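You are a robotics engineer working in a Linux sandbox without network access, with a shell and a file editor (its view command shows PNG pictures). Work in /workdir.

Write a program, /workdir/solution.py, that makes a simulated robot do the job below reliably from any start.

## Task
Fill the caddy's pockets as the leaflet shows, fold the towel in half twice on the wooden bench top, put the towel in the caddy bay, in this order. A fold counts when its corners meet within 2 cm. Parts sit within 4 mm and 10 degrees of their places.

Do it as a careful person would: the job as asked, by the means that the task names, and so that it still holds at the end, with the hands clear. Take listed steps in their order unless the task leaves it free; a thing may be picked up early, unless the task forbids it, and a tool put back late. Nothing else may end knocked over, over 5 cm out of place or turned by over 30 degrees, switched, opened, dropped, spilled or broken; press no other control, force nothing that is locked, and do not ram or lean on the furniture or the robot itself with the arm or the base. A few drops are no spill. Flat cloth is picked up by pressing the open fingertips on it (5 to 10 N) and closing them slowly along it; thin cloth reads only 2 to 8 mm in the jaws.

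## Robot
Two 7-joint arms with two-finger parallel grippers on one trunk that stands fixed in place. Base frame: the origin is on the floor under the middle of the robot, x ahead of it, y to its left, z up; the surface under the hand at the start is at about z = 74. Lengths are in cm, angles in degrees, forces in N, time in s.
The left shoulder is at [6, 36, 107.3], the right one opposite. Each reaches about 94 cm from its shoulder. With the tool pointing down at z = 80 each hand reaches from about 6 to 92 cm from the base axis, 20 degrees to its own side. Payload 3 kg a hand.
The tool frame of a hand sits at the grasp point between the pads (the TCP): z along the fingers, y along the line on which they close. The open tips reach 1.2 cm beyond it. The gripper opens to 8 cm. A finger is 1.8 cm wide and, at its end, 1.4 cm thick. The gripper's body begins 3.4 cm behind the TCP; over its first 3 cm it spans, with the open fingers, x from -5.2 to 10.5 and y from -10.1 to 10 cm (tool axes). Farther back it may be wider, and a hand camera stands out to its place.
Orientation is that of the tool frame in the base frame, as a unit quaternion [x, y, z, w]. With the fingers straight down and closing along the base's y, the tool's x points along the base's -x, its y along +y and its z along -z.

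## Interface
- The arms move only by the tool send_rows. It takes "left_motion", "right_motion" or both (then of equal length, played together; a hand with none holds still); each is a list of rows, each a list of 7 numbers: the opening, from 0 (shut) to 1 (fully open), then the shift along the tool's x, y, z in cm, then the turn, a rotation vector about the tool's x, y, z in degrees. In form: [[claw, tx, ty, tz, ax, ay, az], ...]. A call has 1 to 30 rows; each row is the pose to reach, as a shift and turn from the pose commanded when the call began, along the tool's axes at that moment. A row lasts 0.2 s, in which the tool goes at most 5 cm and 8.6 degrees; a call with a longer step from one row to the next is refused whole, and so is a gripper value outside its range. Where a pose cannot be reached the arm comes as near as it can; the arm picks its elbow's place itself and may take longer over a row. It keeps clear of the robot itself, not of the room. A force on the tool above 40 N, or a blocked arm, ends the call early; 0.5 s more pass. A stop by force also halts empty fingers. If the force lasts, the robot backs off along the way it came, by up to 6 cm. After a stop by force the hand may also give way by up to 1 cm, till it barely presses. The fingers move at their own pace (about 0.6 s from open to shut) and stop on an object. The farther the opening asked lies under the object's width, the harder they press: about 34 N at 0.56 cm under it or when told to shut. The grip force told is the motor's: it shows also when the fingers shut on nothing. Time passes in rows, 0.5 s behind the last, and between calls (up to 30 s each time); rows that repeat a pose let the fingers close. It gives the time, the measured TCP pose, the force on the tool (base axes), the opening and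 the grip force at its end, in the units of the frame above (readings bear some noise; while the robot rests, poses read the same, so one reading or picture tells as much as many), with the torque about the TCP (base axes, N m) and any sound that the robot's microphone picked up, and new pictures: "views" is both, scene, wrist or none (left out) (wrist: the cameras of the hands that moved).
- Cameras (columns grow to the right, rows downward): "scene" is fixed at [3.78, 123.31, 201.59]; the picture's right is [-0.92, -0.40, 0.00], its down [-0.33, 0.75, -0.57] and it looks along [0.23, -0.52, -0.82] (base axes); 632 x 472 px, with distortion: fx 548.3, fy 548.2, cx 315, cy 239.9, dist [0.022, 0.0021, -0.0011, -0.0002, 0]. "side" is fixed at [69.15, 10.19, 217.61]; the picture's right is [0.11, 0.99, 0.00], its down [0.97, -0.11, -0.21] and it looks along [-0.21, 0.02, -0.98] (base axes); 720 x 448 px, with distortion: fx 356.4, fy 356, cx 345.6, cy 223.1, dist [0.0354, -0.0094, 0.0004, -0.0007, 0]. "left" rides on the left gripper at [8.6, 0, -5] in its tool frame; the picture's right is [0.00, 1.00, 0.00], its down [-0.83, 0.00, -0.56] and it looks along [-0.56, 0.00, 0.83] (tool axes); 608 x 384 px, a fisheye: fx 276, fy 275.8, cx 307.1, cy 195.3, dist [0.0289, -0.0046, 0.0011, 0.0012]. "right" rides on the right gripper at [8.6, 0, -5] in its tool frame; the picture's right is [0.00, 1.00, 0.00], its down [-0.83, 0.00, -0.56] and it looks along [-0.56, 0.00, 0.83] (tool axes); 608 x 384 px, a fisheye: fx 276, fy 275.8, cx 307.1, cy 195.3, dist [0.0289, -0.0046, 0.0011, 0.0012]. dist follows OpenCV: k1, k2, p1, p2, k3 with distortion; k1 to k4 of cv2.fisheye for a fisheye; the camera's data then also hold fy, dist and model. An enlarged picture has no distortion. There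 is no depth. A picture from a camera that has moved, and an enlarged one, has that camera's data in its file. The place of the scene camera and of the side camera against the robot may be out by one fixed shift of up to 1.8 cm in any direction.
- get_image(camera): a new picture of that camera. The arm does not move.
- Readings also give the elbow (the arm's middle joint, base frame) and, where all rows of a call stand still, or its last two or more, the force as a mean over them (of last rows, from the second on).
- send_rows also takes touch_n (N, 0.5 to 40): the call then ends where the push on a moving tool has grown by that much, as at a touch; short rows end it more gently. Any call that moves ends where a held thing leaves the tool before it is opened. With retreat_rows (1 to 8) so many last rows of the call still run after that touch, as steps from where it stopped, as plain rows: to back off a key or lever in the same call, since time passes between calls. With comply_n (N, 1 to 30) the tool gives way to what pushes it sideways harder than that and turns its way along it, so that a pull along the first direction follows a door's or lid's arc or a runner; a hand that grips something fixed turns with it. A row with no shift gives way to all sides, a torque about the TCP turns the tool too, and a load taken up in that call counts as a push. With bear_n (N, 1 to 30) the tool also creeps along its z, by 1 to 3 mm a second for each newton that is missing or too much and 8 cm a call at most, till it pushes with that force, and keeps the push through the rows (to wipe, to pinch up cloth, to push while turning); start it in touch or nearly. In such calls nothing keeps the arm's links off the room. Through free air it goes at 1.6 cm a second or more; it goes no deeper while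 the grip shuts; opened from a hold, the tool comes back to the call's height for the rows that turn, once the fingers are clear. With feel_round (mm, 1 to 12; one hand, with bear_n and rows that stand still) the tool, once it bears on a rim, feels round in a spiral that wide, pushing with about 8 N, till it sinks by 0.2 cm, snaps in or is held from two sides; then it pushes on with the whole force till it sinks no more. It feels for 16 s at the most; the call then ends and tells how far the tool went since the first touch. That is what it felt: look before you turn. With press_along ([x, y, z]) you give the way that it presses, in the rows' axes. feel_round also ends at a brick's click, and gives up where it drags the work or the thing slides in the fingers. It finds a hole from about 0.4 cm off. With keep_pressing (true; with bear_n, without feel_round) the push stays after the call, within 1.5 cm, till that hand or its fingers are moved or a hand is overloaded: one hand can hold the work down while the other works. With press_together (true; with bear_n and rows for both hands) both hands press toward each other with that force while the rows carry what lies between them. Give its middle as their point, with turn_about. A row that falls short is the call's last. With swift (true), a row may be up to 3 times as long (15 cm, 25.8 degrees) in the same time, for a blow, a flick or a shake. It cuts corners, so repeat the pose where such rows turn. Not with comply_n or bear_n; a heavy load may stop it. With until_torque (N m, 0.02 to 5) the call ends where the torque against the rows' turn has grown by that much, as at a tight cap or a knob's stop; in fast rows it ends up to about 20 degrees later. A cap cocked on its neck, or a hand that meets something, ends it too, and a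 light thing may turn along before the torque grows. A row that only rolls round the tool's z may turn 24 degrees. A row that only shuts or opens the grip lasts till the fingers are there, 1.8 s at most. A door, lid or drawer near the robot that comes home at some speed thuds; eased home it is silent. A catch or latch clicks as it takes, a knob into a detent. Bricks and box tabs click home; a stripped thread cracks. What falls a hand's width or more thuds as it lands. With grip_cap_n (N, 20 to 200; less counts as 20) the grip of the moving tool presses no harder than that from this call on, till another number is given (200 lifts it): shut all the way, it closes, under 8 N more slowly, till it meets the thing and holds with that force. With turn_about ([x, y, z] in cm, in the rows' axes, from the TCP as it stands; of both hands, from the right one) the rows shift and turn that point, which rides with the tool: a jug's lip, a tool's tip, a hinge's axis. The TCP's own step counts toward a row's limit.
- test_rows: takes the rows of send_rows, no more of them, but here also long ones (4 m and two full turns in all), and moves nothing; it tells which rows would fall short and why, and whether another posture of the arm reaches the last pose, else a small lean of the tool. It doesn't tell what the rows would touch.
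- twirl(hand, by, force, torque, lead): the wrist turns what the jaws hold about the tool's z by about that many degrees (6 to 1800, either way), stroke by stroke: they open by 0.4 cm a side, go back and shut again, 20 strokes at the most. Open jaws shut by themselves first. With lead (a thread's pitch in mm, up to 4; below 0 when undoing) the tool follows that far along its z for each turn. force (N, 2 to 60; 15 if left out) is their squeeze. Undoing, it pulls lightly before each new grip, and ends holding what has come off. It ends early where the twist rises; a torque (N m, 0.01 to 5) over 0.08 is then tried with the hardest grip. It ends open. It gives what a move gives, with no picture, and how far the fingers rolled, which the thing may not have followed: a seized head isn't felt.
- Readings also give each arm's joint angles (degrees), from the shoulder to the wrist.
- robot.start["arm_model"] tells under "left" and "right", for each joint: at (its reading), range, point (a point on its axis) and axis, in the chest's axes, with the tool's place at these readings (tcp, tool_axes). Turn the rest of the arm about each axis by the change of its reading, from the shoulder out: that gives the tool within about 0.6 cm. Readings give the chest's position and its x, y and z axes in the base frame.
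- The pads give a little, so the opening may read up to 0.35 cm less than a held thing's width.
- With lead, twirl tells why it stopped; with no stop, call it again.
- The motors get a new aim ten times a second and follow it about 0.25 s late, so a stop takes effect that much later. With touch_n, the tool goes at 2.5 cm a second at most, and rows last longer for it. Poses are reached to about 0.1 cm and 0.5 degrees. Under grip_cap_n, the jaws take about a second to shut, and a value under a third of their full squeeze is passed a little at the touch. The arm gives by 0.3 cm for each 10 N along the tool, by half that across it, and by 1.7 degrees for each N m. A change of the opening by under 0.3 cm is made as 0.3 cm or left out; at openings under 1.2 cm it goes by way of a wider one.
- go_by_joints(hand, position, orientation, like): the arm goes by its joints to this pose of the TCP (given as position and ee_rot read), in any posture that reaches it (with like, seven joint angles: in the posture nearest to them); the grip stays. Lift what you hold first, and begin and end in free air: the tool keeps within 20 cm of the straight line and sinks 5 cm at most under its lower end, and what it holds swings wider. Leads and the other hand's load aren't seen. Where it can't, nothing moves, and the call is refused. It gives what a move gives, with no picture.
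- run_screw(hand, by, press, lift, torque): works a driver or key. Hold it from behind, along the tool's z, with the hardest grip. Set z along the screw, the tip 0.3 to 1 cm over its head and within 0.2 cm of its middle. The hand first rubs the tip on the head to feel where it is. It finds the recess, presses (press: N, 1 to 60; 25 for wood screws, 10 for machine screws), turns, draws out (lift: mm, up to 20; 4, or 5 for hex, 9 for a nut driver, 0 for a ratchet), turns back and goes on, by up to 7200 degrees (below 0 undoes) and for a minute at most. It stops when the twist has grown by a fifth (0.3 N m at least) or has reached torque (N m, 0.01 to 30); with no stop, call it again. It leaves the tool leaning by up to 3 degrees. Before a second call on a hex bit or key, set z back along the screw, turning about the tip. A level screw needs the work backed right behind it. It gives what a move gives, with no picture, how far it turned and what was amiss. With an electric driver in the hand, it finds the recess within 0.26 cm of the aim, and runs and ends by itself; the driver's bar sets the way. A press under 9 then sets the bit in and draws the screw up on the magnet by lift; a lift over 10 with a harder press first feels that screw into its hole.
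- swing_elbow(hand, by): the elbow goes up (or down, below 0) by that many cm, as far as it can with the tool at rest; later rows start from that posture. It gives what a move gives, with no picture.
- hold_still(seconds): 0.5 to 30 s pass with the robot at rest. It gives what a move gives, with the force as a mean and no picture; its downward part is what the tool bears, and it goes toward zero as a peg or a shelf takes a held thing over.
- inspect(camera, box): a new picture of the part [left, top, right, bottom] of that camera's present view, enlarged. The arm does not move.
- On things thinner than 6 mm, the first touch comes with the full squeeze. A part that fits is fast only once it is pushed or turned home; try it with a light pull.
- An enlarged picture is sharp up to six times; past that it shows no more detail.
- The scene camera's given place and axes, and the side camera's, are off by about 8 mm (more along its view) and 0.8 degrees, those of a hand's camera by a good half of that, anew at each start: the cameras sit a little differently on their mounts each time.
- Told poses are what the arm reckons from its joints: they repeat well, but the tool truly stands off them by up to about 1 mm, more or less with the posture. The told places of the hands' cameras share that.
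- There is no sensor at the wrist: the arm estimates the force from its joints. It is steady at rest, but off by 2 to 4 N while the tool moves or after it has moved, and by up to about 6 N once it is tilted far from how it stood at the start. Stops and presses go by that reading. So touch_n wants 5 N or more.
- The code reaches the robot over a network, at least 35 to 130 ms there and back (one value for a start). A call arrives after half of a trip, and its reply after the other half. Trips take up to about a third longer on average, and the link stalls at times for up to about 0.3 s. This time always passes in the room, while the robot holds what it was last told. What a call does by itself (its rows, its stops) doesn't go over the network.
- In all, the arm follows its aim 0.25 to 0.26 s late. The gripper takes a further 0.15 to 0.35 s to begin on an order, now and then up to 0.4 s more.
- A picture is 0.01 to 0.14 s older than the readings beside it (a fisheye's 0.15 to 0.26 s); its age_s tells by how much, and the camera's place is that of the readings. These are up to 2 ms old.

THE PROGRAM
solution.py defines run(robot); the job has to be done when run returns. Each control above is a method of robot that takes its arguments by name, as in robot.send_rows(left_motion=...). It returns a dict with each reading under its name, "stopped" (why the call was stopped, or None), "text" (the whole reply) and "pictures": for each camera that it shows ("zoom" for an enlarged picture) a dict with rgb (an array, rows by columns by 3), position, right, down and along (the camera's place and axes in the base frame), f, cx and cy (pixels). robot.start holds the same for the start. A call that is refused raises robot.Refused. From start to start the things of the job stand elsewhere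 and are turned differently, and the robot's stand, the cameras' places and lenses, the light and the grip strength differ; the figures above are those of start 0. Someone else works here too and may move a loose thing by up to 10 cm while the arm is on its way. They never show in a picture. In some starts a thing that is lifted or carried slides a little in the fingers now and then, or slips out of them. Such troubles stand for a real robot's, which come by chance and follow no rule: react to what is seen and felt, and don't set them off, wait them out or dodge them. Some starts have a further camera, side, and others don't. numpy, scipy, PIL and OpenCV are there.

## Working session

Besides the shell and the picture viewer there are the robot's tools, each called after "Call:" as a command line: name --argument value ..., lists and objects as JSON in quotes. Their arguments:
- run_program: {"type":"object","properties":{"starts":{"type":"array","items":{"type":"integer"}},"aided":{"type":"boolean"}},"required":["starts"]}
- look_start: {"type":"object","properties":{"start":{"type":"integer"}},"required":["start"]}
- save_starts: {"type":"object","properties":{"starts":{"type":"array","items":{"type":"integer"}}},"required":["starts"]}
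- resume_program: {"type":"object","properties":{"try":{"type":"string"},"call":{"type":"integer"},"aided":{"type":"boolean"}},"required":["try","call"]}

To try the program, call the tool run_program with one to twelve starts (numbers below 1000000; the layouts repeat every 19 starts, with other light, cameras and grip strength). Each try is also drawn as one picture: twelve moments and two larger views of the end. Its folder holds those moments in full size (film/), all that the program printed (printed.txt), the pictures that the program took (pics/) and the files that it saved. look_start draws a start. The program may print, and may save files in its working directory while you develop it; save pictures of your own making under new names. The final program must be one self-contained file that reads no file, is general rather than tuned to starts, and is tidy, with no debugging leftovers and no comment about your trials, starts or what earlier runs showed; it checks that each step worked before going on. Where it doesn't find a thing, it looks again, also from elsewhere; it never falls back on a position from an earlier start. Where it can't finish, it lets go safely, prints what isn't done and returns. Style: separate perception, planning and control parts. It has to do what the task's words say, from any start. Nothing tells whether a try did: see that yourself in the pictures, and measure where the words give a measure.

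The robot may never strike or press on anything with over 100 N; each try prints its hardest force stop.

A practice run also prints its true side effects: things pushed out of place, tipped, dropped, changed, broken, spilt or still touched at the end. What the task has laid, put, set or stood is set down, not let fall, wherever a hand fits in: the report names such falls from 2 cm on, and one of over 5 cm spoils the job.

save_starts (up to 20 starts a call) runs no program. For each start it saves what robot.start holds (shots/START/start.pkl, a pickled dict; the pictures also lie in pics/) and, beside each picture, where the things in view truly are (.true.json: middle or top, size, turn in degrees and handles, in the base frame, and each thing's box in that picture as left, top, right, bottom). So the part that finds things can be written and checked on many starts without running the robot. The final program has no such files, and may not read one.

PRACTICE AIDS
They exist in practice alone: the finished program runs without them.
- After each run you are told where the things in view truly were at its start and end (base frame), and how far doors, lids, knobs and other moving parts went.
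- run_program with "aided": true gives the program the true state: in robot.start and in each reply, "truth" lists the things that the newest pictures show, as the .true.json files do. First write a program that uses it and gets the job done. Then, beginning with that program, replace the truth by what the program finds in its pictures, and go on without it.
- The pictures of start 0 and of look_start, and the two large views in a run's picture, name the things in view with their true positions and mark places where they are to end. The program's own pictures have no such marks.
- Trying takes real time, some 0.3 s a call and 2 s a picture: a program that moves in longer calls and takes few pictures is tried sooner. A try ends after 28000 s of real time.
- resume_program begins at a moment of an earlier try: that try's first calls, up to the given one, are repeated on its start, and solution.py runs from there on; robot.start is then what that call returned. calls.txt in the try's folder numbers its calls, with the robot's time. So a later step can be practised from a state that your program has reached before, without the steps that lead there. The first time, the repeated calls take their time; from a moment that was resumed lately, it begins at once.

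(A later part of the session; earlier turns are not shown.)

```bash
cd /workdir; for d in runs/104_*; do echo -n "$d: "; grep -E "PARTS|SPREAD|REDO|RESULT|STUCK" $d/log.txt | sed -E 's/^\[[0-9]+\] //; s/\[.*\]//' | cut -c1-22 | tr '\n' ' '; echo; done; cat lp.py; python lp.py 104 1120 | cut -c1-260 | head -90
```

```text
runs/104_start1102: PARTS  333.6 SPREAD 471.8 RESULT  681.1 
runs/104_start1104: PARTS  250.8 SPREAD 448.1 REDO SPREAD 692.3 REDO SPREAD 1136.1 REDO SPREAD 1377.4 STUCK it takes too lon RESULT  1560.3 
runs/104_start1105: PARTS  363.8 SPREAD 537.4 RESULT  757.2 
runs/104_start1106: PARTS  299.6 SPREAD 616.5 RESULT  844.7 
runs/104_start1107: PARTS  222.0 SPREAD 408.0 RESULT  624.6 
runs/104_start1108: STUCK the caddy was no RESULT  750.3 
runs/104_start1109: PARTS  902.3 SPREAD 1297.6 RESULT  1510.6 
runs/104_start1110: PARTS  214.8 SPREAD 575.3 REDO SPREAD 1070.5 REDO SPREAD 1435.1 REDO STUCK it takes too lon RESULT  1597.9 
runs/104_start1113: PARTS  810.3 SPREAD 1493.2 STUCK it takes too lon RESULT  1593.1 
runs/104_start1115: PARTS  329.5 SPREAD 472.5 REDO SPREAD 890.8 REDO SPREAD 1248.9 REDO SPREAD 1490.9 STUCK it takes too lon RESULT  1593.0 
runs/104_start1119: PARTS  497.5 SPREAD 660.1 REDO SPREAD 1011.6 RESULT  1218.7 
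runs/104_start1120: STUCK it takes too lon RESULT  1559.7 
import sys,re,glob
for s in sys.argv[2:]:
    print('==',s)
    for l in open(f'runs/{sys.argv[1]}_start{s}/log.txt'):
        l=l.rstrip()
        if 'PARTS' in l: print(l); break
        if not l.startswith('[') or re.search(r'\] +(fits|caddy|hover|gripped)',l): continue
        l=re.sub(r'the commanded pose.*? r \[','r [',l); l=re.sub(r' mount .*','',l); l=re.sub(r' grip [\d.]+ take.*? w ',' w ',l); l=re.sub(r'<\[[^>]*> moved','moved',l) if 'examined' in l else l
        l=l.replace('stopped in row','stop').replace('(right hand): ','').replace('the force on the tool','F')
        print(l[:135])
== 1120
[63] survey <[50.32  9.14 74.  ] yaw 0.7 z [0. 0. 1.]>
[101] examined servo [38.5  -6.95 76.24] T36 q0.83 moved [0.13 1.87] | err [ 0.   -0.03  0.01] T36.0/36 y1.1
[108] plan servo ASIDE w 5.4 open 6.0
[128]    56.8 stop 9 the held thing left the tool; r [ 41.06 -19.58  84.1 ] F[-1.4  0.4 -0.3] w0.0 [[10.6, 23.88]]
[167] survey <[50.28  9.1  74.  ] yaw 0.7 z [0. 0. 1.]>
[175] plan battery pack HOME w 5.6 open 7.4
[198] held [-0.06  0.01 -0.01] pitch -0.0 q0.65 w5.58 | err [ 0.01 -0.03  0.07] T0.2/0 y0.3
[204] held [0.04 0.02 0.01] pitch -0.0 q0.66 w5.58 | err [-0.02  0.01  0.05] T0.0/0 y0.8
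[209]    100.2 stop 6 F changed by as much as was asked; r [62.83 -0.94 79.62] F[-0.3  0.9  1.5] w5.58 [[0.06, 0.43]]
[209] seat short 0.02 [-0.03  0.05  0.02] [-0.3  0.9  1.5]
[214] placed battery pack [-0.11 -0.02  0.  ] q0.84 | err [-0.11 -0.18  0.  ] T0.0/0 y1.6
[221] plan cell HOME w 2.08 open 3.88
[238] held [ 0.01 -0.06  0.  ] pitch 0.0 q0.49 w2.02 | err [0.39 0.13 1.33] T0.3/4 y123.1
[250] held [ 0.02 -0.03 -0.  ] pitch 0.0 q0.49 w2.02 | err [0.35 0.15 1.4 ] T0.3/4 y123.1
[261] held [0.03 0.01 0.  ] pitch 0.0 q0.52 w2.02 | err [0.36 0.1  1.35] T0.3/4 y123.2
[267]    124.4 stop 3 F changed by as much as was asked; r [63.32  8.82 82.44] F[ 0.  -0.9  1.2] w2.02 [[2.54, 0.47]]
[267] seat short 2.54 [0.12 0.1  2.54] [ 0.  -0.9  1.2]
[272] held [ 0.02 -0.02  0.  ] pitch 0.0 q0.50 w2.02 | err [0.34 0.1  1.44] T0.3/4 y123.2
[278]    128.8 stop 3 F changed by as much as was asked; r [63.29  8.71 82.43] F[ 0.3 -0.5 -0.1] w2.02 [[2.53, 0.37]]
[278] seat short 2.53 [ 0.07 -0.04  2.53] [ 0.3 -0.5 -0.1]
[282] held [0.02 0.02 0.  ] pitch 0.0 q0.53 w2.02 | err [0.27 0.07 1.36] T0.3/4 y123.7
[289]    132.8 stop 3 F changed by as much as was asked; r [63.29  8.71 82.46] F[-0.6 -1.1 -0.2] w2.02 [[2.56, 0.21]]
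[289] seat short 2.56 [ 0.04 -0.02  2.56] [-0.6 -1.1 -0.2]
[300] held [ 0.05 -0.02  0.  ] pitch 0.0 q0.54 w2.02 | err [0.28 0.08 1.35] T0.3/4 y123.3
[305]    138.9 stop 3 F changed by as much as was asked; r [ 62.22 -29.33  80.83] F[-1.3 -0.5 -0.3] w2.02 [[1.57, 0.52]]
[326] examined cell [ 61.59 -29.76  77.45] T0 q0.85 moved [ 0.48 26.14] | err [ 0.09 -0.06 -0.06] T0.0/0 y96.9
[332] plan cell HOME w 2.08 open 3.88
[352] held [-0.04  0.02 -0.03] pitch -0.0 q0.72 w2.03 | err [-0.09 -0.02 -0.07] T0.3/0 y-111.3
[355]    out of reach <[67.82 17.5  79.87] yaw -150.0 z [-0. -0. -1.]> from <[63.2   8.65 86.36] yaw -150.3 z [-0. -0. -1.]> 3 right ha
[356]    out of reach <[67.82 17.51 79.87] yaw -165.0 z [-0. -0. -1.]> from <[63.2   8.65 86.36] yaw -150.3 z [-0. -0. -1.]> 3 right ha
[356]    out of reach <[67.81 17.52 79.87] yaw 180.0 z [-0.  0. -1.]> from <[63.2   8.65 86.36] yaw -150.3 z [-0. -0. -1.]> 3 right han
[357]    out of reach <[67.8  17.53 79.87] yaw 165.0 z [-0.  0. -1.]> from <[63.2   8.65 86.36] yaw -150.3 z [-0. -0. -1.]> 3 right han
[358]    out of reach <[67.8  17.54 79.87] yaw 150.0 z [-0.  0. -1.]> from <[63.2   8.65 86.36] yaw -150.3 z [-0. -0. -1.]> 4 right han
[365] held [-0.04 -0.07 -0.03] pitch -0.0 q0.75 w2.03 | err [ 0.02 -0.03 -0.04] T0.3/0 y-111.6
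[370]    175.0 stop 6 F changed by as much as was asked; r [ 48.99 -29.49  79.3 ] F[ 0.2 -0.7 -0.5] w2.03 [[0.14, 0.18]]
[389] examined cell [ 49.09 -29.43  77.45] T0 q0.85 moved [ 0.11 14.05] | err [-0.01 -0.03 -0.06] T0.0/0 y-125.1
[397] plan cell HOME w 2.08 open 3.88
[417] held [-0.06 -0.08 -0.03] pitch -0.0 q0.68 w2.03 | err [ 0.05 -0.08  0.02] T0.1/0 y134.0
[425] held [0.01 0.03 0.01] pitch 0.0 q0.67 w2.03 | err [ 0.05 -0.04 -0.03] T0.1/0 y134.0
[432] seat short -0.05 [ 0.03  0.02 -0.05] [-0.5 -1.2  0.2]
[436] placed cell [ 0.44 -0.03  0.  ] q0.57 | err [0.29 0.07 0.54] T0.0/0 y-2.7
[441] plan cell HOME w 2.08 open 3.88
[466] held [-0.01  0.02 -0.01] pitch -0.0 q0.81 w2.03 | err [-0.   -0.02 -0.1 ] T0.3/0 y-76.8
[472] held [-0.02 -0.02 -0.01] pitch -0.0 q0.80 w2.03 | err [ 0.07  0.01 -0.06] T0.3/0 y-76.3
[478] seat short -0.04 [-0.01 -0.01 -0.04] [-0.8 -0.8  0.5]
[483] placed cell [0.01 0.04 0.  ] q0.58 | err [ 0.08 -0.12  0.54] T0.0/0 y-106.0
[486] plan motor HOME w 3.6 open 5.4
[513] held [0.05 0.04 0.07] pitch -0.0 q0.27 w3.56 | err [-0.17 -0.09  0.05] T0.3/0 y-162.0
[529] held [0.01 0.03 0.01] pitch -0.0 q0.30 w3.56 | err [-0.12 -0.08  0.01] T0.4/0 y-162.1
[542] held [-0.01 -0.07  0.01] pitch -0.0 q0.37 w3.56 | err [-0.12 -0.1   0.03] T0.4/0 y-162.1
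[547]    261.8 stop 4 F changed by as much as was asked; r [61.24 14.14 80.76] F[-1.1  0.6 -1.8] w3.56 [[1.97, 0.22]]
[591] FEEL motor depth 1.96 went [ 0.01  0.22 -0.01] []
[591] seat short 1.95 [-0.01  0.21  1.95] [-1.12  0.02  5.31]
[599] held [-0.1  -0.04 -0.08] pitch -1.1 q0.46 w3.56 | err [-0.08 -0.09  0.04] T1.1/0 y-162.1
[603]    282.4 stop 4 F changed by as much as was asked; r [61.25 14.27 80.81] F[-0.7  0.5 -1.1] w3.56 [[2.09, 0.19]]
[645] FEEL motor depth 2.09 went [ 0.08  0.08 -0.05] []
[645] seat short 2.04 [0.1  0.16 2.04] [-0.7  -0.17  5.47]
[651] held [ 0.03 -0.03 -0.05] pitch -0.0 q0.53 w3.56 | err [-0.05 -0.13  0.13] T0.3/1 y-161.9
[655]    303.1 stop 4 F changed by as much as was asked; r [61.21 14.28 80.78] F[-0.8 -0.3 -1.2] w3.56 [[2.11, 0.24]]
[690] FEEL motor depth 2.11 went [ 0.06  0.08 -0.01] []
[690] seat short 2.1 [0.09 0.13 2.1 ] [-0.61 -0.03  5.2 ]
[702] held [ 0.02 -0.04  0.  ] pitch -0.0 q0.76 w3.56 | err [-0.09 -0.21  0.03] T0.3/0 y-161.9
[708]    328.0 stop 6 F changed by as much as was asked; r [ 51.53 -29.38  78.18] F[-0.6 -0.6 -1.6] w3.56 [[0.15, 0.27]]
[728] examined motor [ 51.62 -29.35  76.6 ] T0 q0.69 moved [0.2  0.67] | err [ 0.02 -0.05  0.  ] T0.0/0 y-161.3
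[733] plan motor HOME w 3.6 open 5.4
[758] held [ 0.02 -0.01  0.04] pitch -0.0 q0.27 w3.55 | err [-0.14 -0.09 -0.06] T0.3/0 y-144.1
[766] held [-0.02 -0.04  0.  ] pitch -0.0 q0.35 w3.55 | err [-0.05 -0.11 -0.05] T0.3/0 y-144.1
[770]    363.2 stop 4 F changed by as much as was asked; r [61.27 14.07 80.72] F[-0.7 -0.6 -2.6] w3.53 [[1.98, 0.17]]
[803] FEEL motor depth 1.98 went [ 0.08  0.06 -0.01] []
[803] seat short 1.97 [0.17 0.04 1.97] [-0.78  0.2   5.22]
[809] held [-0.04  0.03  0.02] pitch -0.0 q0.47 w3.55 | err [-0.04 -0.11 -0.09] T0.5/0 y-143.7
[814]    384.2 stop 4 F changed by as much as was asked; r [61.22 14.14 80.7 ] F[-0.7 -0.1 -1.4] w3.55 [[1.94, 0.33]]
[850] FEEL motor depth 1.94 went [ 0.04  0.12 -0.02] []
[850] seat short 1.92 [0.09 0.18 1.92] [-0.51 -0.31  5.34]
[856] held [-0.   -0.01  0.05] pitch -0.0 q0.46 w3.53 | err [-0.05 -0.08 -0.09] T0.4/1 y-144.0
[860]    404.9 stop 4 F changed by as much as was asked; r [61.1  14.09 80.71] F[-0.6  0.2 -1.1] w3.53 [[1.9, 0.38]]
[900] FEEL motor depth 1.9 went [ 0.1   0.15 -0.01] []
[900] seat short 1.89 [0.06 0.1  1.89] [-0.71  0.27  5.71]
[912] held [-0.01 -0.05 -0.18] pitch 0.0 q0.80 w3.53 | err [-0.07 -0.03 -0.02] T0.3/0 y-144.0
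[941] examined motor [ 58.61 -29.38  76.6 ] T0 q0.63 moved [0.16 0.95] | err [ 0.01 -0.08  0.  ] T0.0/0 y-146.0
[946] plan motor HOME w 3.6 open 5.4
[970] held [ 0.02 -0.01  0.1 ] pitch -0.0 q0.35 w3.53 | err [-0.11 -0.08 -0.05] T0.3/1 y-143.9
[975] held [-0.09  0.02 -0.05] pitch -0.0 q0.42 w3.53 | err [-0.08 -0.06 -0.04] T0.1/1 y-143.9
[980]    463.8 stop 4 F changed by as much as was asked; r [61.08 14.03 80.71] F[-0.8  0.  -2.3] w3.53 [[1.96, 0.13]]
[1018] FEEL motor depth 1.95 went [ 0.    0.24 -0.03] []
[1018] seat short 1.92 [-0.05  0.25  1.92] [-0.79 -0.83  5.1 ]
[1024] held [-0.04 -0.02  0.01] pitch -0.0 q0.42 w3.53 | err [-0.07 -0.08 -0.04] T0.2/0 y-144.0
[1028]    484.5 stop 4 F changed by as much as was asked; r [61.1  14.11 80.69] F[ 0.  -0.7 -1.2] w3.53 [[1.93, 0.09]]
[1067] FEEL motor depth 1.93 went [0.08 0.13 0.  ] []Traceback (most recent call last):
  File "/workdir/lp.py", line 10, in <module>
    print(l[:135])
    ~~~~~^^^^^^^^^
BrokenPipeError: [Errno 32] Broken pipe
```

```bash
cd /workdir; cat src/d_find.py
```

```text
# ======================================================================================
# Perception: the caddy and the parts
# ======================================================================================

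GROUND = np.stack(np.meshgrid(np.arange(22, 90, 0.5), np.arange(-75, 85, 0.5), [TABLE], indexing='ij'), -1)[:, :, 0]
PART_COLOURS = ('green', 'purple', 'yellow', 'red', 'blue')


@dataclass(eq=False)
class Part:
    kind: Kind
    pose: Pose
    sunk: float = 0.0           # how deep it stands in a hole
    quality: float = 0.0        # the share of its outline that the pictures bear out
    examined: bool = False      # it has been looked at from close by since it last moved

    @property
    def solids(self):
        return self.kind.above(self.sunk)

    @property
    def centre(self):
        return self.pose(self.kind.middle)

    @property
    def tilt(self):
        return angle_between(self.pose.R[:, 2], Z)


@dataclass(eq=False)
class Scene:
    """What is known to stand on the benches."""
    caddy: Pose
    board: Pose = None
    leaflet: Pose = None
    bare: np.ndarray = None     # per cell of GROUND: was the bare bench seen there?
    clutter: np.ndarray = None  # per cell of GROUND: does something without a model stand there?
    parts: list = field(default_factory=list)
    right_end: float = -np.inf  # beyond this y lie the things of another job

    def goal(self, pocket):
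        """The pose of a pocket's part when it is home."""
        return self.caddy @ Pose((*pocket[1], CADDY_FLOOR), turn(Z, -90))

    def holds(self, pocket, part):
        """Does the part sit in this pocket, the right way round?"""
        distance, angle = self.goal(pocket).gap(part.pose)
        return part.kind is pocket[0] and distance < 0.45 and (part.tilt if part.kind.round else angle) < 10

    def is_filled(self, pocket):
        return any(self.holds(pocket, part) for part in self.parts)

    def is_home(self, part):
        return any(self.holds(pocket, part) for pocket in POCKETS)

    def move_caddy(self, pose):
        """Take over a new pose of the caddy, with the parts that are in it."""
        for part in [part for part in self.parts if self.is_home(part)]:
            part.pose = pose @ self.caddy.inv() @ part.pose
        self.caddy = pose

    def fixtures(self):
        """The things that parts may rest on, as (solid, pose)."""
        return [(s, self.caddy) for s in CADDY_BODY] + [(s, self.board) for s in BOARD if self.board]

    def holes_at(self, point, kind):
        """The holes in which a kind of part may stand at a point: the height of each one's floor, and its depth."""
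        holes = [(self.goal(pocket).p, FOAM_TOP - CADDY_FLOOR, 0.7) for pocket in POCKETS if pocket[0] is kind]
        if kind is CELL and self.board:
            holes += [(self.board((*middle, BOARD_TOP)), BLOCK_TOP - BOARD_TOP, 1.6) for middle in BLOCK_HOLES]
        return [(floor[2], depth) for floor, depth, slack in holes if np.linalg.norm((floor - point)[:2]) < slack]

    def height_under(self, points):
        """The height of the highest surface under some points."""
        heights = [TABLE]
        for solid, pose in self.fixtures():
            local, low, high = pose.inv()(points)[:, :2], solid.corners.min(0), solid.corners.max(0)
            if ((local > low[:2]) & (local < high[:2])).all(1).any():
                heights.append(TABLE + high[2])
        return max(heights)


def slid(pose, x, pivot):
    """A pose shifted by x[:2] in the level plane and turned by x[2] (radians) about an upright axis."""
    spin = turn(Z, np.degrees(x[2]))
    return Pose(pivot + spin @ (pose.p - pivot) + (x[0], x[1], 0), spin @ pose.R)


def fit_on_level(solids, pose, pivot, views, reaches, spacing=0.3, inertia=0.5):
    """Fit a thing that keeps its height and tilt. With inertia it stays put where the views tell little."""
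    cameras = [v.pose for v in views]
    x = fit_outlines(solids, lambda x: (slid(pose, x, pivot), cameras), 3, views, reaches, spacing,
                     lambda x: x * (1, 1, 4) * inertia)
    return slid(pose, x, pivot)


def from_above(view, colour, height=0.0):
    """A colour class resampled on the GROUND grid, at some height over the bench."""
    return sample(view.colour(colour), view.project(GROUND + height * Z))


def on_ground(grid, points):
    """Look up a GROUND grid at some points."""
    return sample(np.float32(grid), (np.asarray(points) - GROUND[0, 0])[..., 1::-1] * 2)


def largest_patch(mask):
    labels, count = ndimage.label(mask)
    return labels == 1 + np.argmax(np.bincount(labels.ravel())[1:]) if count else mask


def match_pattern(layers, angles, least):
    """The level pose at which some GROUND grids agree best with their patterns (functions of x and y), or None."""
    offsets = GROUND[:97, :97] - GROUND[48, 48]
    best, pose = least, None
    for angle in angles:
        x, y, _ = np.moveaxis(offsets @ turn(Z, angle), -1, 0)
        score = sum(cv2.filter2D(grid, -1, np.float32(pattern(x, y)), borderType=cv2.BORDER_CONSTANT)
                    for grid, pattern in layers) / 4
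        if score.max() > best:
            best, pose = score.max(), Pose(GROUND.reshape(-1, 3)[score.argmax()], turn(Z, angle))
    return pose


def spot_caddy(view):
    """A first pose of the caddy from one picture taken from above, or None."""
    def bay(x, y):
        return 2.0 * ((abs(x) < 15.3) & (abs(y) < 14.2)) - ((abs(x) < 17.5) & (abs(y) < 16.5)) - strip(x, y)

    def strip(x, y):
        return (abs(x) < 14.9) & (abs(y + 10) < 3.8)

    return match_pattern([(from_above(view, 'orange', CADDY_RIM), bay), (from_above(view, 'foam', FOAM_TOP), strip)],
                         range(0, 360, 3), least=300)


def find_board(views, caddy):
    """The pose of the spares board, which lies alongside the caddy, or None."""
    def plate(x, y):
        return 2.0 * ((abs(x + 2) < 12.8) & (abs(y) < 4.5)) - ((abs(x + 2) < 15) & (abs(y) < 6))

    brown = np.mean([from_above(v, 'brown', BOARD_TOP) - from_above(v, 'wood', BOARD_TOP) for v in views], axis=0)
    brown[GROUND[..., 0] < BENCH_EDGE + 1] = 0
    guesses = [match_pattern([(brown, plate)], [heading(caddy.R[:, 0]) + a], least=40) for a in range(-20, 21, 4)]
    boards = [fit_on_level(BOARD[:1], guess, guess.p, views, (1.0, 0.6, 0.3), 0.6) for guess in guesses if guess]
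    return max(boards, key=lambda board: outline_score(BOARD[:1], board, views)[0], default=None)


def find_leaflet(views, caddy):
    """The pose of the leaflet behind the caddy, or None."""
    white = np.max([from_above(v, 'white') for v in views], axis=0) > 0.5
    wood = np.max([from_above(v, 'wood') for v in views], axis=0) > 0.5
    behind = (GROUND[..., 0] > caddy.p[0] + 15.5) & (GROUND[..., 1] > caddy.p[1] - 24)
    points = GROUND[largest_patch(ndimage.binary_opening(white & ~wood & behind, iterations=2))]
    if len(points) < 400:
        return None
    front = points[:, 0].min()
    return Pose((front, points[points[:, 0] < front + 10, 1].min(), TABLE))


def map_benches(views, scene):
    """Note where the benches are bare, and where things without a model stand on them."""
    scene.bare = np.max([from_above(v, c) for v in views for c in ('wood', 'glare', 'grey')], axis=0) > 0.5
    known = np.zeros(scene.bare.shape, bool)
    for solid, pose in scene.fixtures() + [(s, scene.leaflet) for s in LEAFLET if scene.leaflet]:
        local = pose.inv()(GROUND)[..., :2]
        known |= ((local > solid.corners.min(0)[:2] - 3) & (local < solid.corners.max(0)[:2] + 3)).all(-1)
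    for part in scene.parts:
        known |= np.linalg.norm((GROUND - part.centre)[..., :2], axis=-1) < 6
    seen = np.max([sample(v.clear, v.project(GROUND)) for v in views], axis=0) > 0.5
    scene.clutter = ndimage.binary_opening(seen & ~scene.bare & ~known & (GROUND[..., 0] > BENCH_EDGE + 1), iterations=2)


def caddy_in_view(views, caddy, parts):
    """The views with some parts blanked out, and the pieces of the caddy that they leave to be seen."""
    things = [part.pose(1.05 * part.kind.corners) for part in parts]
    floors = [floor for floor, pocket in zip(POCKET_FLOORS, POCKETS)
              if all(np.linalg.norm(caddy((*pocket[1], CADDY_FLOOR)) - part.pose.p) > 1.5 for part in parts)]
    return [view.without(things) for view in views], CADDY + floors


def calibrate(views, caddy, parts=(), inertia=0.0):
    """Find the camera's true seat on its mount, and the caddy's pose, from the caddy's outlines."""
    masked, solids = caddy_in_view(views, caddy, parts)

    def state(x):
        return slid(caddy, x, caddy.p), [v.told.nudged(x[3:]) for v in views]

    def prior(x):
        return x * (inertia, inertia, 10 * inertia, 2, 2, 2, 100, 100, 100)

    rough = fit_outlines(CADDY, state, 9, masked, (3, 2.5, 2, 1.5, 1, 0.7, 0.5), 0.6, prior)
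    x = rough + fit_outlines(solids, lambda x: state(rough + x), 9, masked,
                             (0.4, 0.3, 0.25, 0.2), 0.4, lambda x: prior(rough + x))
    views[0].mount.error = x[3:]
    for view in views:
        view.refresh()
    return state(x)[0]


def refit_caddy(views, caddy, parts, reaches=(0.5, 0.3, 0.2)):
    """The caddy's pose brought up to date, and the share of its outline that the views bear out."""
    views, solids = caddy_in_view(views, caddy, parts)
    caddy = fit_on_level(solids, caddy, caddy.p, views, reaches, inertia=20 if reaches[0] < 1 else 0.5)
    matched, shown = outline_score(CADDY, caddy, views)
    return caddy, matched / max(shown, 1.0)


def evidence(view, colour, caddy):
    """Per pixel: 1 for a part's own colour, 0 where something else may hide it, below 0 for the background."""
    own, unsure = view.colour(colour), np.max([view.colour(c) for c in PART_COLOURS], axis=0)
    if colour == 'black':
        # The foam and the floor under the bench are dark as well. Small patches of metal tell, too.
        foam = view.region(caddy([(x, y, FOAM_TOP) for x in range(-15, 16, 5) for y in (-14.2, -5.8)]))
        rows, cols = own.shape
        uv = np.stack(np.meshgrid(np.arange(0, cols, 4), np.arange(0, rows, 4)), -1)
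        bench = cv2.resize(np.float32(view.on_plane(uv, TABLE)[..., 0] > BENCH_EDGE), (cols, rows))
        unsure = np.max([unsure, own, view.colour('metal')], axis=0)
        metal = cv2.morphologyEx(view.colour('metal'), cv2.MORPH_TOPHAT, np.ones((61, 61)))
        own = np.maximum(own * bench * (1 - foam), 0.6 * metal)
    return own - 0.7 * (view.clear - np.maximum(unsure, own))


def vote_for_places(views, colours, caddy, low, high, step=0.5):
    """For each colour, the points in space that most views show in that colour, best first."""
    axes = [np.arange(a, b, step) for a, b in zip(low, high)]
    grid = np.stack(np.meshgrid(*axes, indexing='ij'), -1)
    votes = {c: np.zeros(grid.shape[:3], np.float32) for c in colours}
    for view in views:
        uv = view.project(grid)
        for colour in colours:
            votes[colour] += sample(evidence(view, colour, caddy), uv)
    places = {}
    for colour, volume in votes.items():
        volume = ndimage.gaussian_filter(volume, 0.5 / step)
        places[colour] = []
        while len(places[colour]) < 6 and volume.max() > 0.7:
            peak = np.unravel_index(np.argmax(volume), volume.shape)
            near = np.linalg.norm(grid - grid[peak], axis=-1)
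            labels, _ = ndimage.label((volume > 0.7 * volume[peak]) & (near < 7))
            blob = labels == labels[peak]
            places[colour].append(grid[blob].mean(0))
            volume[ndimage.binary_dilation(blob, iterations=3) | (near < 1.5)] = 0
    return places


def resting_turns(kind):
    """Orientations in which a part may be met: standing, leaning or lying."""
    if kind.round:
        tips = [(turn(X, 45), 360), (turn(X, 90), 360)]
        return [np.eye(3)] + [turn(Z, a) @ tip for tip, span in tips for a in range(0, span, 30)]
    tips = [(np.eye(3), 180), (turn(X, 35), 360), (turn(X, 90), 360), (turn(Y, 90), 360), (turn(Y, 35), 360)]
    return [turn(Z, a) @ tip for tip, span in tips for a in range(0, span, 30)]


def fit_freely(part, views, reaches, spacing=0.4):
    middle, cameras = Pose(part.kind.middle), [v.pose for v in views]

    def placed(x):
        return (part.pose @ middle).nudged(x) @ middle.inv()

    x = fit_outlines(part.solids, lambda x: (placed(x), cameras), 6, views, reaches, spacing,
                     lambda x: x * (0.5, 0.5, 0.5, 1.5, 1.5, 1.5))
    return replace(part, pose=placed(x))


def fit_level(part, views, reaches):
    return replace(part, pose=fit_on_level(part.solids, part.pose, part.centre, views, reaches))


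def fit_in_jaws(kind, held, view, reaches, stiffness):
    """Fit a part that may slide and pitch between the pads: its quality, and its pose in the tool frame."""
    def slipped(x):
        return Pose(x[:3], turn(Y, np.degrees(x[3]))) @ held

    x = fit_outlines(kind.solids, lambda x: (view.tool @ slipped(x), [view.pose]), 4, [view], reaches, 0.15,
                     lambda x: x * stiffness)
    return rated(Part(kind, view.tool @ slipped(x)), [view]).quality, slipped(x)


def fit_held(kind, held, view):
    """The quality and pose of a part in the jaws, near a given pose. The least change that explains the view is taken."""
    fits, narrow, wide = [], (0.3, 0.2, 0.12), (1.0, 0.7, 0.4, 0.2, 0.12)
    for reaches, stiffness, handicap in ((narrow, 1e5, 0.0), (wide, 1e5, 0.04), (wide, 300, 0.1)):
        quality, pose = fit_in_jaws(kind, held, view, reaches, (40, 10, 40, stiffness))
        fits.append((quality - handicap, pose))
    LOG('   fits', [(round(float(q), 2), (f.p - held.p).round(2).tolist(), round(float(f.gap(held)[1]), 1)) for q, f in fits])  # DEV
    return max(fits, key=lambda fit: fit[0])


def find_held(kind, held, view):
    """The pose of a part that has slid or pitched far in the jaws."""
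    starts = [Pose((x, 0, z), turn(Y, pitch)) @ held
              for x, z, pitch in itertools.product((-2.4, -1.2, 0, 1.2, 2.4), (-1.2, 0, 1.2, 2.4), range(-45, 46, 15))]
    starts.sort(key=lambda pose: -rated(Part(kind, view.tool @ pose), [view], 0.5).quality)
    fits = [fit_in_jaws(kind, pose, view, (1.0, 0.7, 0.4, 0.25, 0.15), (2, 10, 2, 10)) for pose in starts[:12]]
    return max(fits, key=lambda fit: fit[0] - fit[1].gap(held)[1] / 300)[1]


def settled(part, scene):
    """The ways in which a nearly level part may rest: exactly level, on a surface or in a hole."""
    kind, up = part.kind, part.pose.R.T @ Z
    level = [Z, -Z, unit(up * (1, 1, 0))] if kind.round else [Z, -Z, X, -X, Y, -Y]
    nearest = max(level, key=lambda axis: axis @ up)
    lean = angle_between(nearest, up)
    if lean > 20:
        return []
    R = part.pose.R @ turn(np.cross(nearest, up), lean)
    pose = Pose(part.centre - R @ kind.middle, R)
    corners = pose(kind.corners)
    rests = [(scene.height_under(part.centre + share * (corners - part.centre)), 0.0) for share in (0.0, 0.7)]
    if nearest[2] > 0.5:
        rests = scene.holes_at(pose.p, kind) or rests
    foot = corners[:, 2].min()
    return [Part(kind, pose.shifted(Z * (height - foot)), sunk) for height, sunk in set(rests)
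            if height - 1.2 < foot < height + 1.2 + sunk]


def mark_score(mark, colour, pose, view):
    """Positive where a picture shows a part's mark in its place, negative where it is missing."""
    frame, (rows, cols) = pose @ mark.frame, mark.pattern.shape
    spare = 2
    u, v = np.meshgrid((np.arange(-spare, cols + spare) + 0.5) / cols - 0.5,
                       0.5 - (np.arange(-spare, rows + spare) + 0.5) / rows)
    uv = view.project(frame(np.stack([u * mark.size[0], v * mark.size[1], 0 * u], -1)))
    facing = frame.R[:, 2] @ unit(view.pose.p - frame.p)
    rgb = sample(view.rgb, uv)
    foreign = max(colour_map(rgb, other).mean() for other in PART_COLOURS if other != colour)
    if facing < 0.3 or sample(view.clear, uv).min() < 0.5 or colour_map(rgb, colour).mean() < 0.2 or foreign > 0.08:
        return 0.0      # it is turned away, or something stands before it
    light = rgb[..., 0] + rgb[..., 1]
    match = cv2.matchTemplate(light, cv2.GaussianBlur(mark.pattern, (0, 0), 0.7), cv2.TM_CCOEFF_NORMED).max()
    strength = ramp(light.std() / light.mean(), 0.02, 0.08)
    return (match * strength - 0.3) * facing * min(view.pixels_per_cm(frame.p) / 10, 3)


def likeness(part, views):
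    """How well the pictures bear a part out, with its outlines and its mark."""
    under = max(TABLE - 0.3 - part.pose(part.kind.corners)[:, 2].min(), 0)
    upside_down = part.pose.R[2, 2] < -0.5
    marks = sum(mark_score(mark, part.kind.colour, part.pose, view) for mark in part.kind.marks for view in views)
    return outline_score(part.solids, part.pose, views)[0] + 20 * marks - 20 * under - 6 * upside_down


def lookalikes(part):
    """The poses of a part that have nearly the same outline."""
    kind = part.kind
    spins = [0] if kind.round else [0, 180]
    tips = [0, 90, 180, 270] if kind in (FUSES, SERVO) else [0, 180]
    pivot = Pose(kind.solids[0].corners.mean(0))
    return [Part(kind, part.pose @ pivot @ Pose(R=turn(Y, tip) @ turn(Z, spin)) @ pivot.inv())
            for tip in tips for spin in spins]


def polish(part, views, scene):
    """Settle which way round a roughly placed part is and what it rests on: (likeness, finely fitted part)."""
    ranked = []
    for other in lookalikes(part):
        other = fit_freely(other, views, (0.5, 0.3, 0.2))
        ranked.append((likeness(other, views), other))
    ranked.sort(key=lambda entry: -entry[0])
    for _, other in ranked[:3]:
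        for level in settled(other, scene):
            favour = 0.12 if level.pose.gap(other.pose)[1] < 8 else 0.05
            level = fit_level(level, views, (0.8, 0.4, 0.2))
            ranked.append((likeness(level, views) + favour * abs(ranked[0][0]), level))
    score, best = max(ranked, key=lambda entry: entry[0])
    return score, rated(best, views)


def rated(part, views, reach=0.2):
    matched, shown = outline_score([s for s in part.solids[:2] if s.colour], part.pose, views, reach)
    return replace(part, quality=matched / max(shown, 8.0))


def fit_part(kind, place, views, scene, guesses=()):
    """The part of this kind whose main colour lies about a place."""
    anchor = kind.solids[0].corners.mean(0)
    parts = [Part(kind, Pose(place - R @ anchor, R)) for R in resting_turns(kind)]
    for reaches, spacing, keep in (((1.2, 0.8), 0.8, 10), ((0.8, 0.5, 0.3), 0.5, 10)):
        parts = [fit_freely(part, views, reaches, spacing) for part in parts]
        parts.sort(key=lambda part: -outline_score(kind.solids[:1], part.pose, views, reaches[-1] / 2, spacing)[0])
        parts = parts[:keep]
    level = [part for part in parts if settled(part, scene)]
    starts = dict.fromkeys([*guesses, parts[0], *level[:1]])
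    return max((polish(part, views, scene) for part in starts), key=lambda entry: entry[0])[1]


def is_apart(part, others):
    return all(np.linalg.norm(part.centre - other.centre) > 1.8 for other in others)


def find_again(part, views, scene):
    """A known part as some views show it now, or None if it is no longer there."""
    if not scene.is_home(part):
        seen = polish(part, views, scene)[1]
        return seen if seen.quality > 0.4 else None
    seated = rated(fit_level(part, views, (0.5, 0.3, 0.2)), views)
    if seated.quality < 0.5:
        # Its neighbours may hide it, or it may be cocked.
        cocked, others = fit_part(part.kind, part.centre, views, scene), [p for p in scene.parts if p is not part]
        if cocked.quality > max(seated.quality + 0.2, 0.45) and is_apart(cocked, others):
            return cocked
    return seated if seated.quality > 0.25 else None


def find_parts(views, wanted, scene, low, high):
    """Look within a box of space for the wanted kinds of parts, apart from those that the scene has."""
    places = vote_for_places(views, {kind.colour for kind in wanted}, scene.caddy, low, high)
    parts = []
    for kind in dict.fromkeys(wanted):
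        found, count = [], wanted.count(kind)
        for place in places[kind.colour]:
            if sum(part.quality > 0.5 for part in found) == count:
                break
            part = fit_part(kind, place, views, scene)
            if part.quality > 0.35 and is_apart(part, found + scene.parts) and part.centre[1] > low[1]:
                found.append(part)
        parts += sorted(found, key=lambda part: -part.quality)[:count]
    return parts
```

```bash
cd /workdir; grep -E "caddy|survey|placed|FAILED|NO MOVE" runs/104_start1120/log.txt | cut -c1-120 | awk 'NR<=34 || NR%6==0' | head -60; echo; python lp.py 104 1108 | cut -c1-150 | grep -v "out of reach" | tail -48
```

```text
[63] survey <[50.32  9.14 74.  ] yaw 0.7 z [0. 0. 1.]> mount [ 0.23  0.2   0.14 -0.    0.   -0.  ] 
[167] survey <[50.28  9.1  74.  ] yaw 0.7 z [0. 0. 1.]> mount [ 0.23  0.2   0.14 -0.    0.   -0.  ] 
[198] caddy [ 0.06 -0.14  0.  ] 0.66 q0.97
[204] caddy [ 0.02 -0.07  0.  ] 0.69 q0.96
[214] placed battery pack [-0.11 -0.02  0.  ] q0.84 | err [-0.11 -0.18  0.  ] T0.0/0 y1.6
[238] caddy [-0.    0.03  0.  ] 1.60 q0.03
[250] caddy [ 0.01 -0.05  0.  ] 8.20 q0.03
[261] caddy [ 0.01 -0.06  0.  ] 7.83 q0.04
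[272] caddy [ 0.   -0.02  0.  ] 8.09 q0.05
[283] caddy [ 0.   -0.02  0.  ] 7.88 q0.04
[352] caddy [ 0.01 -0.06  0.  ] 8.23 q0.03
[417] caddy [ 0.03 -0.05  0.  ] 16.85 q0.15
[425] caddy [ 0.02 -0.05  0.  ] 17.03 q0.18
[436] placed cell [ 0.44 -0.03  0.  ] q0.57 | err [0.29 0.07 0.54] T0.0/0 y-2.7
[466] caddy [-0.06  0.02  0.  ] 17.17 q0.41
[472] caddy [-0.1   0.01  0.  ] 17.41 q0.40
[483] placed cell [0.01 0.04 0.  ] q0.58 | err [ 0.08 -0.12  0.54] T0.0/0 y-106.0
[513] caddy [-0.01  0.04  0.  ] 16.65 q0.12
[529] caddy [-0.05  0.16  0.  ] 20.98 q0.75
[542] caddy [ 0.04 -0.17  0.  ] 20.87 q0.77
[599] caddy [-0.01  0.01  0.  ] 21.00 q0.81
[651] caddy [-0.04  0.01  0.  ] 20.90 q0.84
[758] caddy [ 0.03 -0.08  0.  ] 21.06 q0.77
[766] caddy [ 0.02 -0.    0.  ] 20.80 q0.79
[809] caddy [-0.01  0.04  0.  ] 20.83 q0.81
[856] caddy [-0.04  0.04  0.  ] 20.91 q0.81
[970] caddy [ 0.03 -0.19  0.  ] 20.86 q0.75
[975] caddy [-0.05  0.11  0.  ] 21.06 q0.86
[1024] caddy [-0.    0.02  0.  ] 20.98 q0.82
[1073] caddy [-0.   -0.04  0.  ] 21.11 q0.81
[1168] caddy [0.04 0.01 0.  ] 20.80 q0.70
[1175] caddy [-0.04  0.07  0.  ] 20.84 q0.79
[1224] caddy [ 0.03 -0.06  0.  ] 21.07 q0.83
[1277] caddy [-0.02  0.08  0.  ] 21.06 q0.84
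[1403] caddy [-0.01  0.06  0.  ] 20.86 q0.75
[1719] caddy [-0.04 -0.01  0.  ] 20.89 q0.70
[2082] caddy [-0.03  0.04  0.  ] 20.94 q0.79
[2584] caddy [ 0.01 -0.03  0.  ] 21.26 q0.77
[2808] caddy [-0.01  0.02  0.  ] 20.73 q0.64
[2920] caddy [-0.   -0.02  0.  ] 21.10 q0.41
[3046] caddy [ 0.   -0.02  0.  ] 20.76 q0.62
[3164] caddy [-0.    0.01  0.  ] 20.99 q0.37
[3303] caddy [-0.01  0.03  0.  ] 21.16 q0.37
[3448] caddy [-0. -0.  0.] 21.15 q0.39

[951] survey <[50.42  9.26 74.  ] yaw 0.2 z [0. 0. 1.]>
[975] plan servo ASIDE w 5.4 open 7.2
[978]    SHORT [[1.5, 8.94]] [<[ 42.68 -13.11  84.7 ] yaw 178.8 z [ 0.5  -0.01 -0.87]>] , 163.9, 149.4, -103.0, 6.5, 117.9] | right_elb
[978] FAILED servo
[1008] survey <[50.42  9.16 74.  ] yaw 0.1 z [0. 0. 1.]>
[1017] plan servo ASIDE w 5.4 open 7.2
[1041] held [-0.01  0.13 -0.11] pitch 0.0 q0.75 w5.33 | err [-0.12 -0.1   0.03] T0.2/0 y0.1
[1047]    561.8 stop 6 F changed by as much as was asked; r [ 48.59 -35.    77.04] F[1.1 1.5 1. ] w5.33 [[0.2, 0.47]]
[1055]    SHORT [[4.55, 74.34]] [<[ 48.47 -34.97  88.65] yaw 140.0 z [-0.19  0.16 -0.97]>] 9.1, -28.4, 127.7, -156.3, -32.9, 118.8] | r
[1057]    SHORT [[8.63, 115.36]] [<[ 48.85 -29.56  87.43] yaw 86.3 z [-0.01 -0.19 -0.98]>]  -43.6, 130.1, -145.9, -32.5, 119.9] | right
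[1060] examined servo [ 48.56 -35.02  75.85] T0 q0.63 moved [0.07 0.47] | err [-0.04 -0.02 -0.04] T0.0/0 y1.5
[1078] plan servo ASIDE w 5.4 open 7.2
[1093] held [-0.04  0.01 -0.03] pitch 0.0 q0.50 w5.33 | err [ 0.04 -0.06 -0.05] T0.2/0 y-0.1
[1106]    SHORT [[4.4, 72.57]] [<[ 48.52 -35.04  88.65] yaw -60.0 z [ 0.12 -0.21 -0.97]>] .0, 17.3, -14.0, 127.9, -163.7, -32.9, 109.6]
[1108]    SHORT [[9.14, 129.41]] [<[ 53.92 -34.4   87.43] yaw 6.3 z [-0.19 -0.02 -0.98]>] .2, 17.8, -12.0, 127.4, -163.5, -32.6, 102.1]
[1112] examined servo [ 48.53 -34.96  75.85] T0 q0.64 moved [0.05 0.44] | err [ 0.03  0.04 -0.04] T0.0/0 y0.4
[1127] plan servo ASIDE w 5.4 open 7.2
[1142] held [ 0.   -0.04 -0.06] pitch 0.0 q0.51 w5.29 | err [-0.01 -0.02  0.05] T0.3/1 y0.6
[1155]    SHORT [[4.39, 72.59]] [<[ 48.52 -35.04  88.65] yaw -60.0 z [ 0.12 -0.21 -0.97]>] 6.1, 17.3, -14.0, 128.1, -163.5, -32.6, 109.
[1158]    SHORT [[9.16, 129.62]] [<[ 53.92 -34.4   87.43] yaw 6.3 z [-0.19 -0.02 -0.98]>] s: [3.8, 18.1, -11.9, 127.4, -162.9, -32.8, 1
[1161] examined servo [ 48.43 -34.98  75.85] T0 q0.63 moved [0.07 0.86] | err [-0.07 -0.08 -0.04] T0.0/0 y0.9
[1165] plan servo ASIDE w 5.4 open 7.2
[1187] held [-0.04 -0.   -0.07] pitch 0.0 q0.55 w5.29 | err [ 0.02 -0.03  0.05] T0.3/0 y0.1
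[1191]    643.5 stop 5 F changed by as much as was asked; r [ 48.54 -34.93  76.6 ] F[0.4 2.3 1.4] w5.29 [[0.16, 0.25]]
[1203]    SHORT [[4.35, 72.53]] [<[ 48.52 -35.04  88.65] yaw -60.0 z [ 0.12 -0.21 -0.97]>] gles: [5.8, 17.4, -13.8, 127.9, -163.5, -32.
[1206]    SHORT [[9.12, 129.55]] [<[ 53.92 -34.4   87.43] yaw 6.3 z [-0.19 -0.02 -0.98]>] les: [4.4, 18.1, -12.1, 127.1, -163.6, -32.9,
[1210] examined servo [ 48.59 -34.92  75.85] T0 q0.63 moved [0.12 0.14] | err [-0.01 -0.02 -0.04] T0.0/0 y1.1
[1214] plan servo ASIDE w 5.4 open 7.2
[1238] held [ 0.06 -0.04 -0.  ] pitch 0.0 q0.51 w5.33 | err [-0.02 -0.05 -0.04] T0.1/0 y0.7
[1252]    SHORT [[4.43, 72.67]] [<[ 48.52 -35.04  88.65] yaw -60.0 z [ 0.12 -0.21 -0.97]>] .3, -14.4, 128.1, -163.8, -32.5, 109.9] | ri
[1255]    SHORT [[9.12, 129.55]] [<[ 53.92 -34.4   87.43] yaw 6.3 z [-0.19 -0.02 -0.98]>] .6, 18.0, -12.4, 127.2, -163.4, -32.9, 102.2]
[1259] examined servo [ 48.52 -34.9   75.85] T0 q0.64 moved [0.1  0.34] | err [ 0.02  0.   -0.04] T0.0/0 y0.3
[1266] plan servo ASIDE w 5.4 open 7.2
[1288] held [ 0.11 -0.01  0.06] pitch 0.0 q0.51 w5.33 | err [-0.02 -0.01 -0.02] T0.1/0 y-0.1
[1301]    SHORT [[4.43, 72.8]] [<[ 48.52 -35.04  88.65] yaw -60.0 z [ 0.12 -0.21 -0.97]>] [4.8, 17.2, -12.8, 128.1, -163.7, -32.6, 109.
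[1304]    SHORT [[9.12, 129.67]] [<[ 53.92 -34.4   87.43] yaw 6.3 z [-0.19 -0.02 -0.98]>] 4, 17.8, -11.1, 127.3, -164.0, -32.6, 102.8] 
[1309] examined servo [ 48.52 -34.92  75.85] T0 q0.64 moved [0.08 0.58] | err [-0.08 -0.02 -0.04] T0.0/0 y0.6
[1319] plan servo ASIDE w 5.4 open 7.2
[1344] held [ 0.08 -0.   -0.03] pitch 0.0 q0.50 w5.29 | err [0.02 0.01 0.02] T0.3/0 y0.7
[1358]    SHORT [[4.43, 72.69]] [<[ 48.52 -35.04  88.65] yaw -60.0 z [ 0.12 -0.21 -0.97]>] .9, 17.3, -14.9, 128.2, -163.2, -32.6, 109.2
[1361]    SHORT [[9.15, 129.55]] [<[ 53.92 -34.4   87.43] yaw 6.3 z [-0.19 -0.02 -0.98]>] , 17.9, -13.0, 127.3, -163.0, -32.9, 101.8] |
[1366] examined servo [ 48.51 -35.    75.85] T0 q0.65 moved [0.01 0.14] | err [ 0.01  0.   -0.04] T0.0/0 y0.9
[1370]    SHORT [[30.57, 58.62]] [<[ 42.78 -12.   106.53] yaw 180.0 z [-0.24 -0.   -0.97]>] 8, -14.0, 128.0, -163.9, -32.7, 105.8] | ri
[1375]    SHORT [[48.68, 57.12]] [<[ 42.78  10.   106.53] yaw -180.0 z [-0.24  0.   -0.97]>] .5, 16.2, -15.8, 128.4, -164.6, -32.5, 110
[1380]    SHORT [[18.24, 56.3]] [<[ 42.78 -34.   106.53] yaw -180.0 z [-0.24 -0.   -0.97]>] les: [12.2, 15.8, -16.4, 128.6, -164.8, -32
[1383] STUCK the caddy was not found
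[1388]    SHORT [[5.26, 0.49]] [<[ 44.73 -34.97  94.  ] yaw -127.1 z [ 0.08  0.06 -0.99]>] 13.5, 15.1, -17.7, 129.0, -164.8, -32.5, 111
[1388] RESULT ['the pockets are not filled', 'the towel does not lie neatly folded in the bay'] 750.3
```

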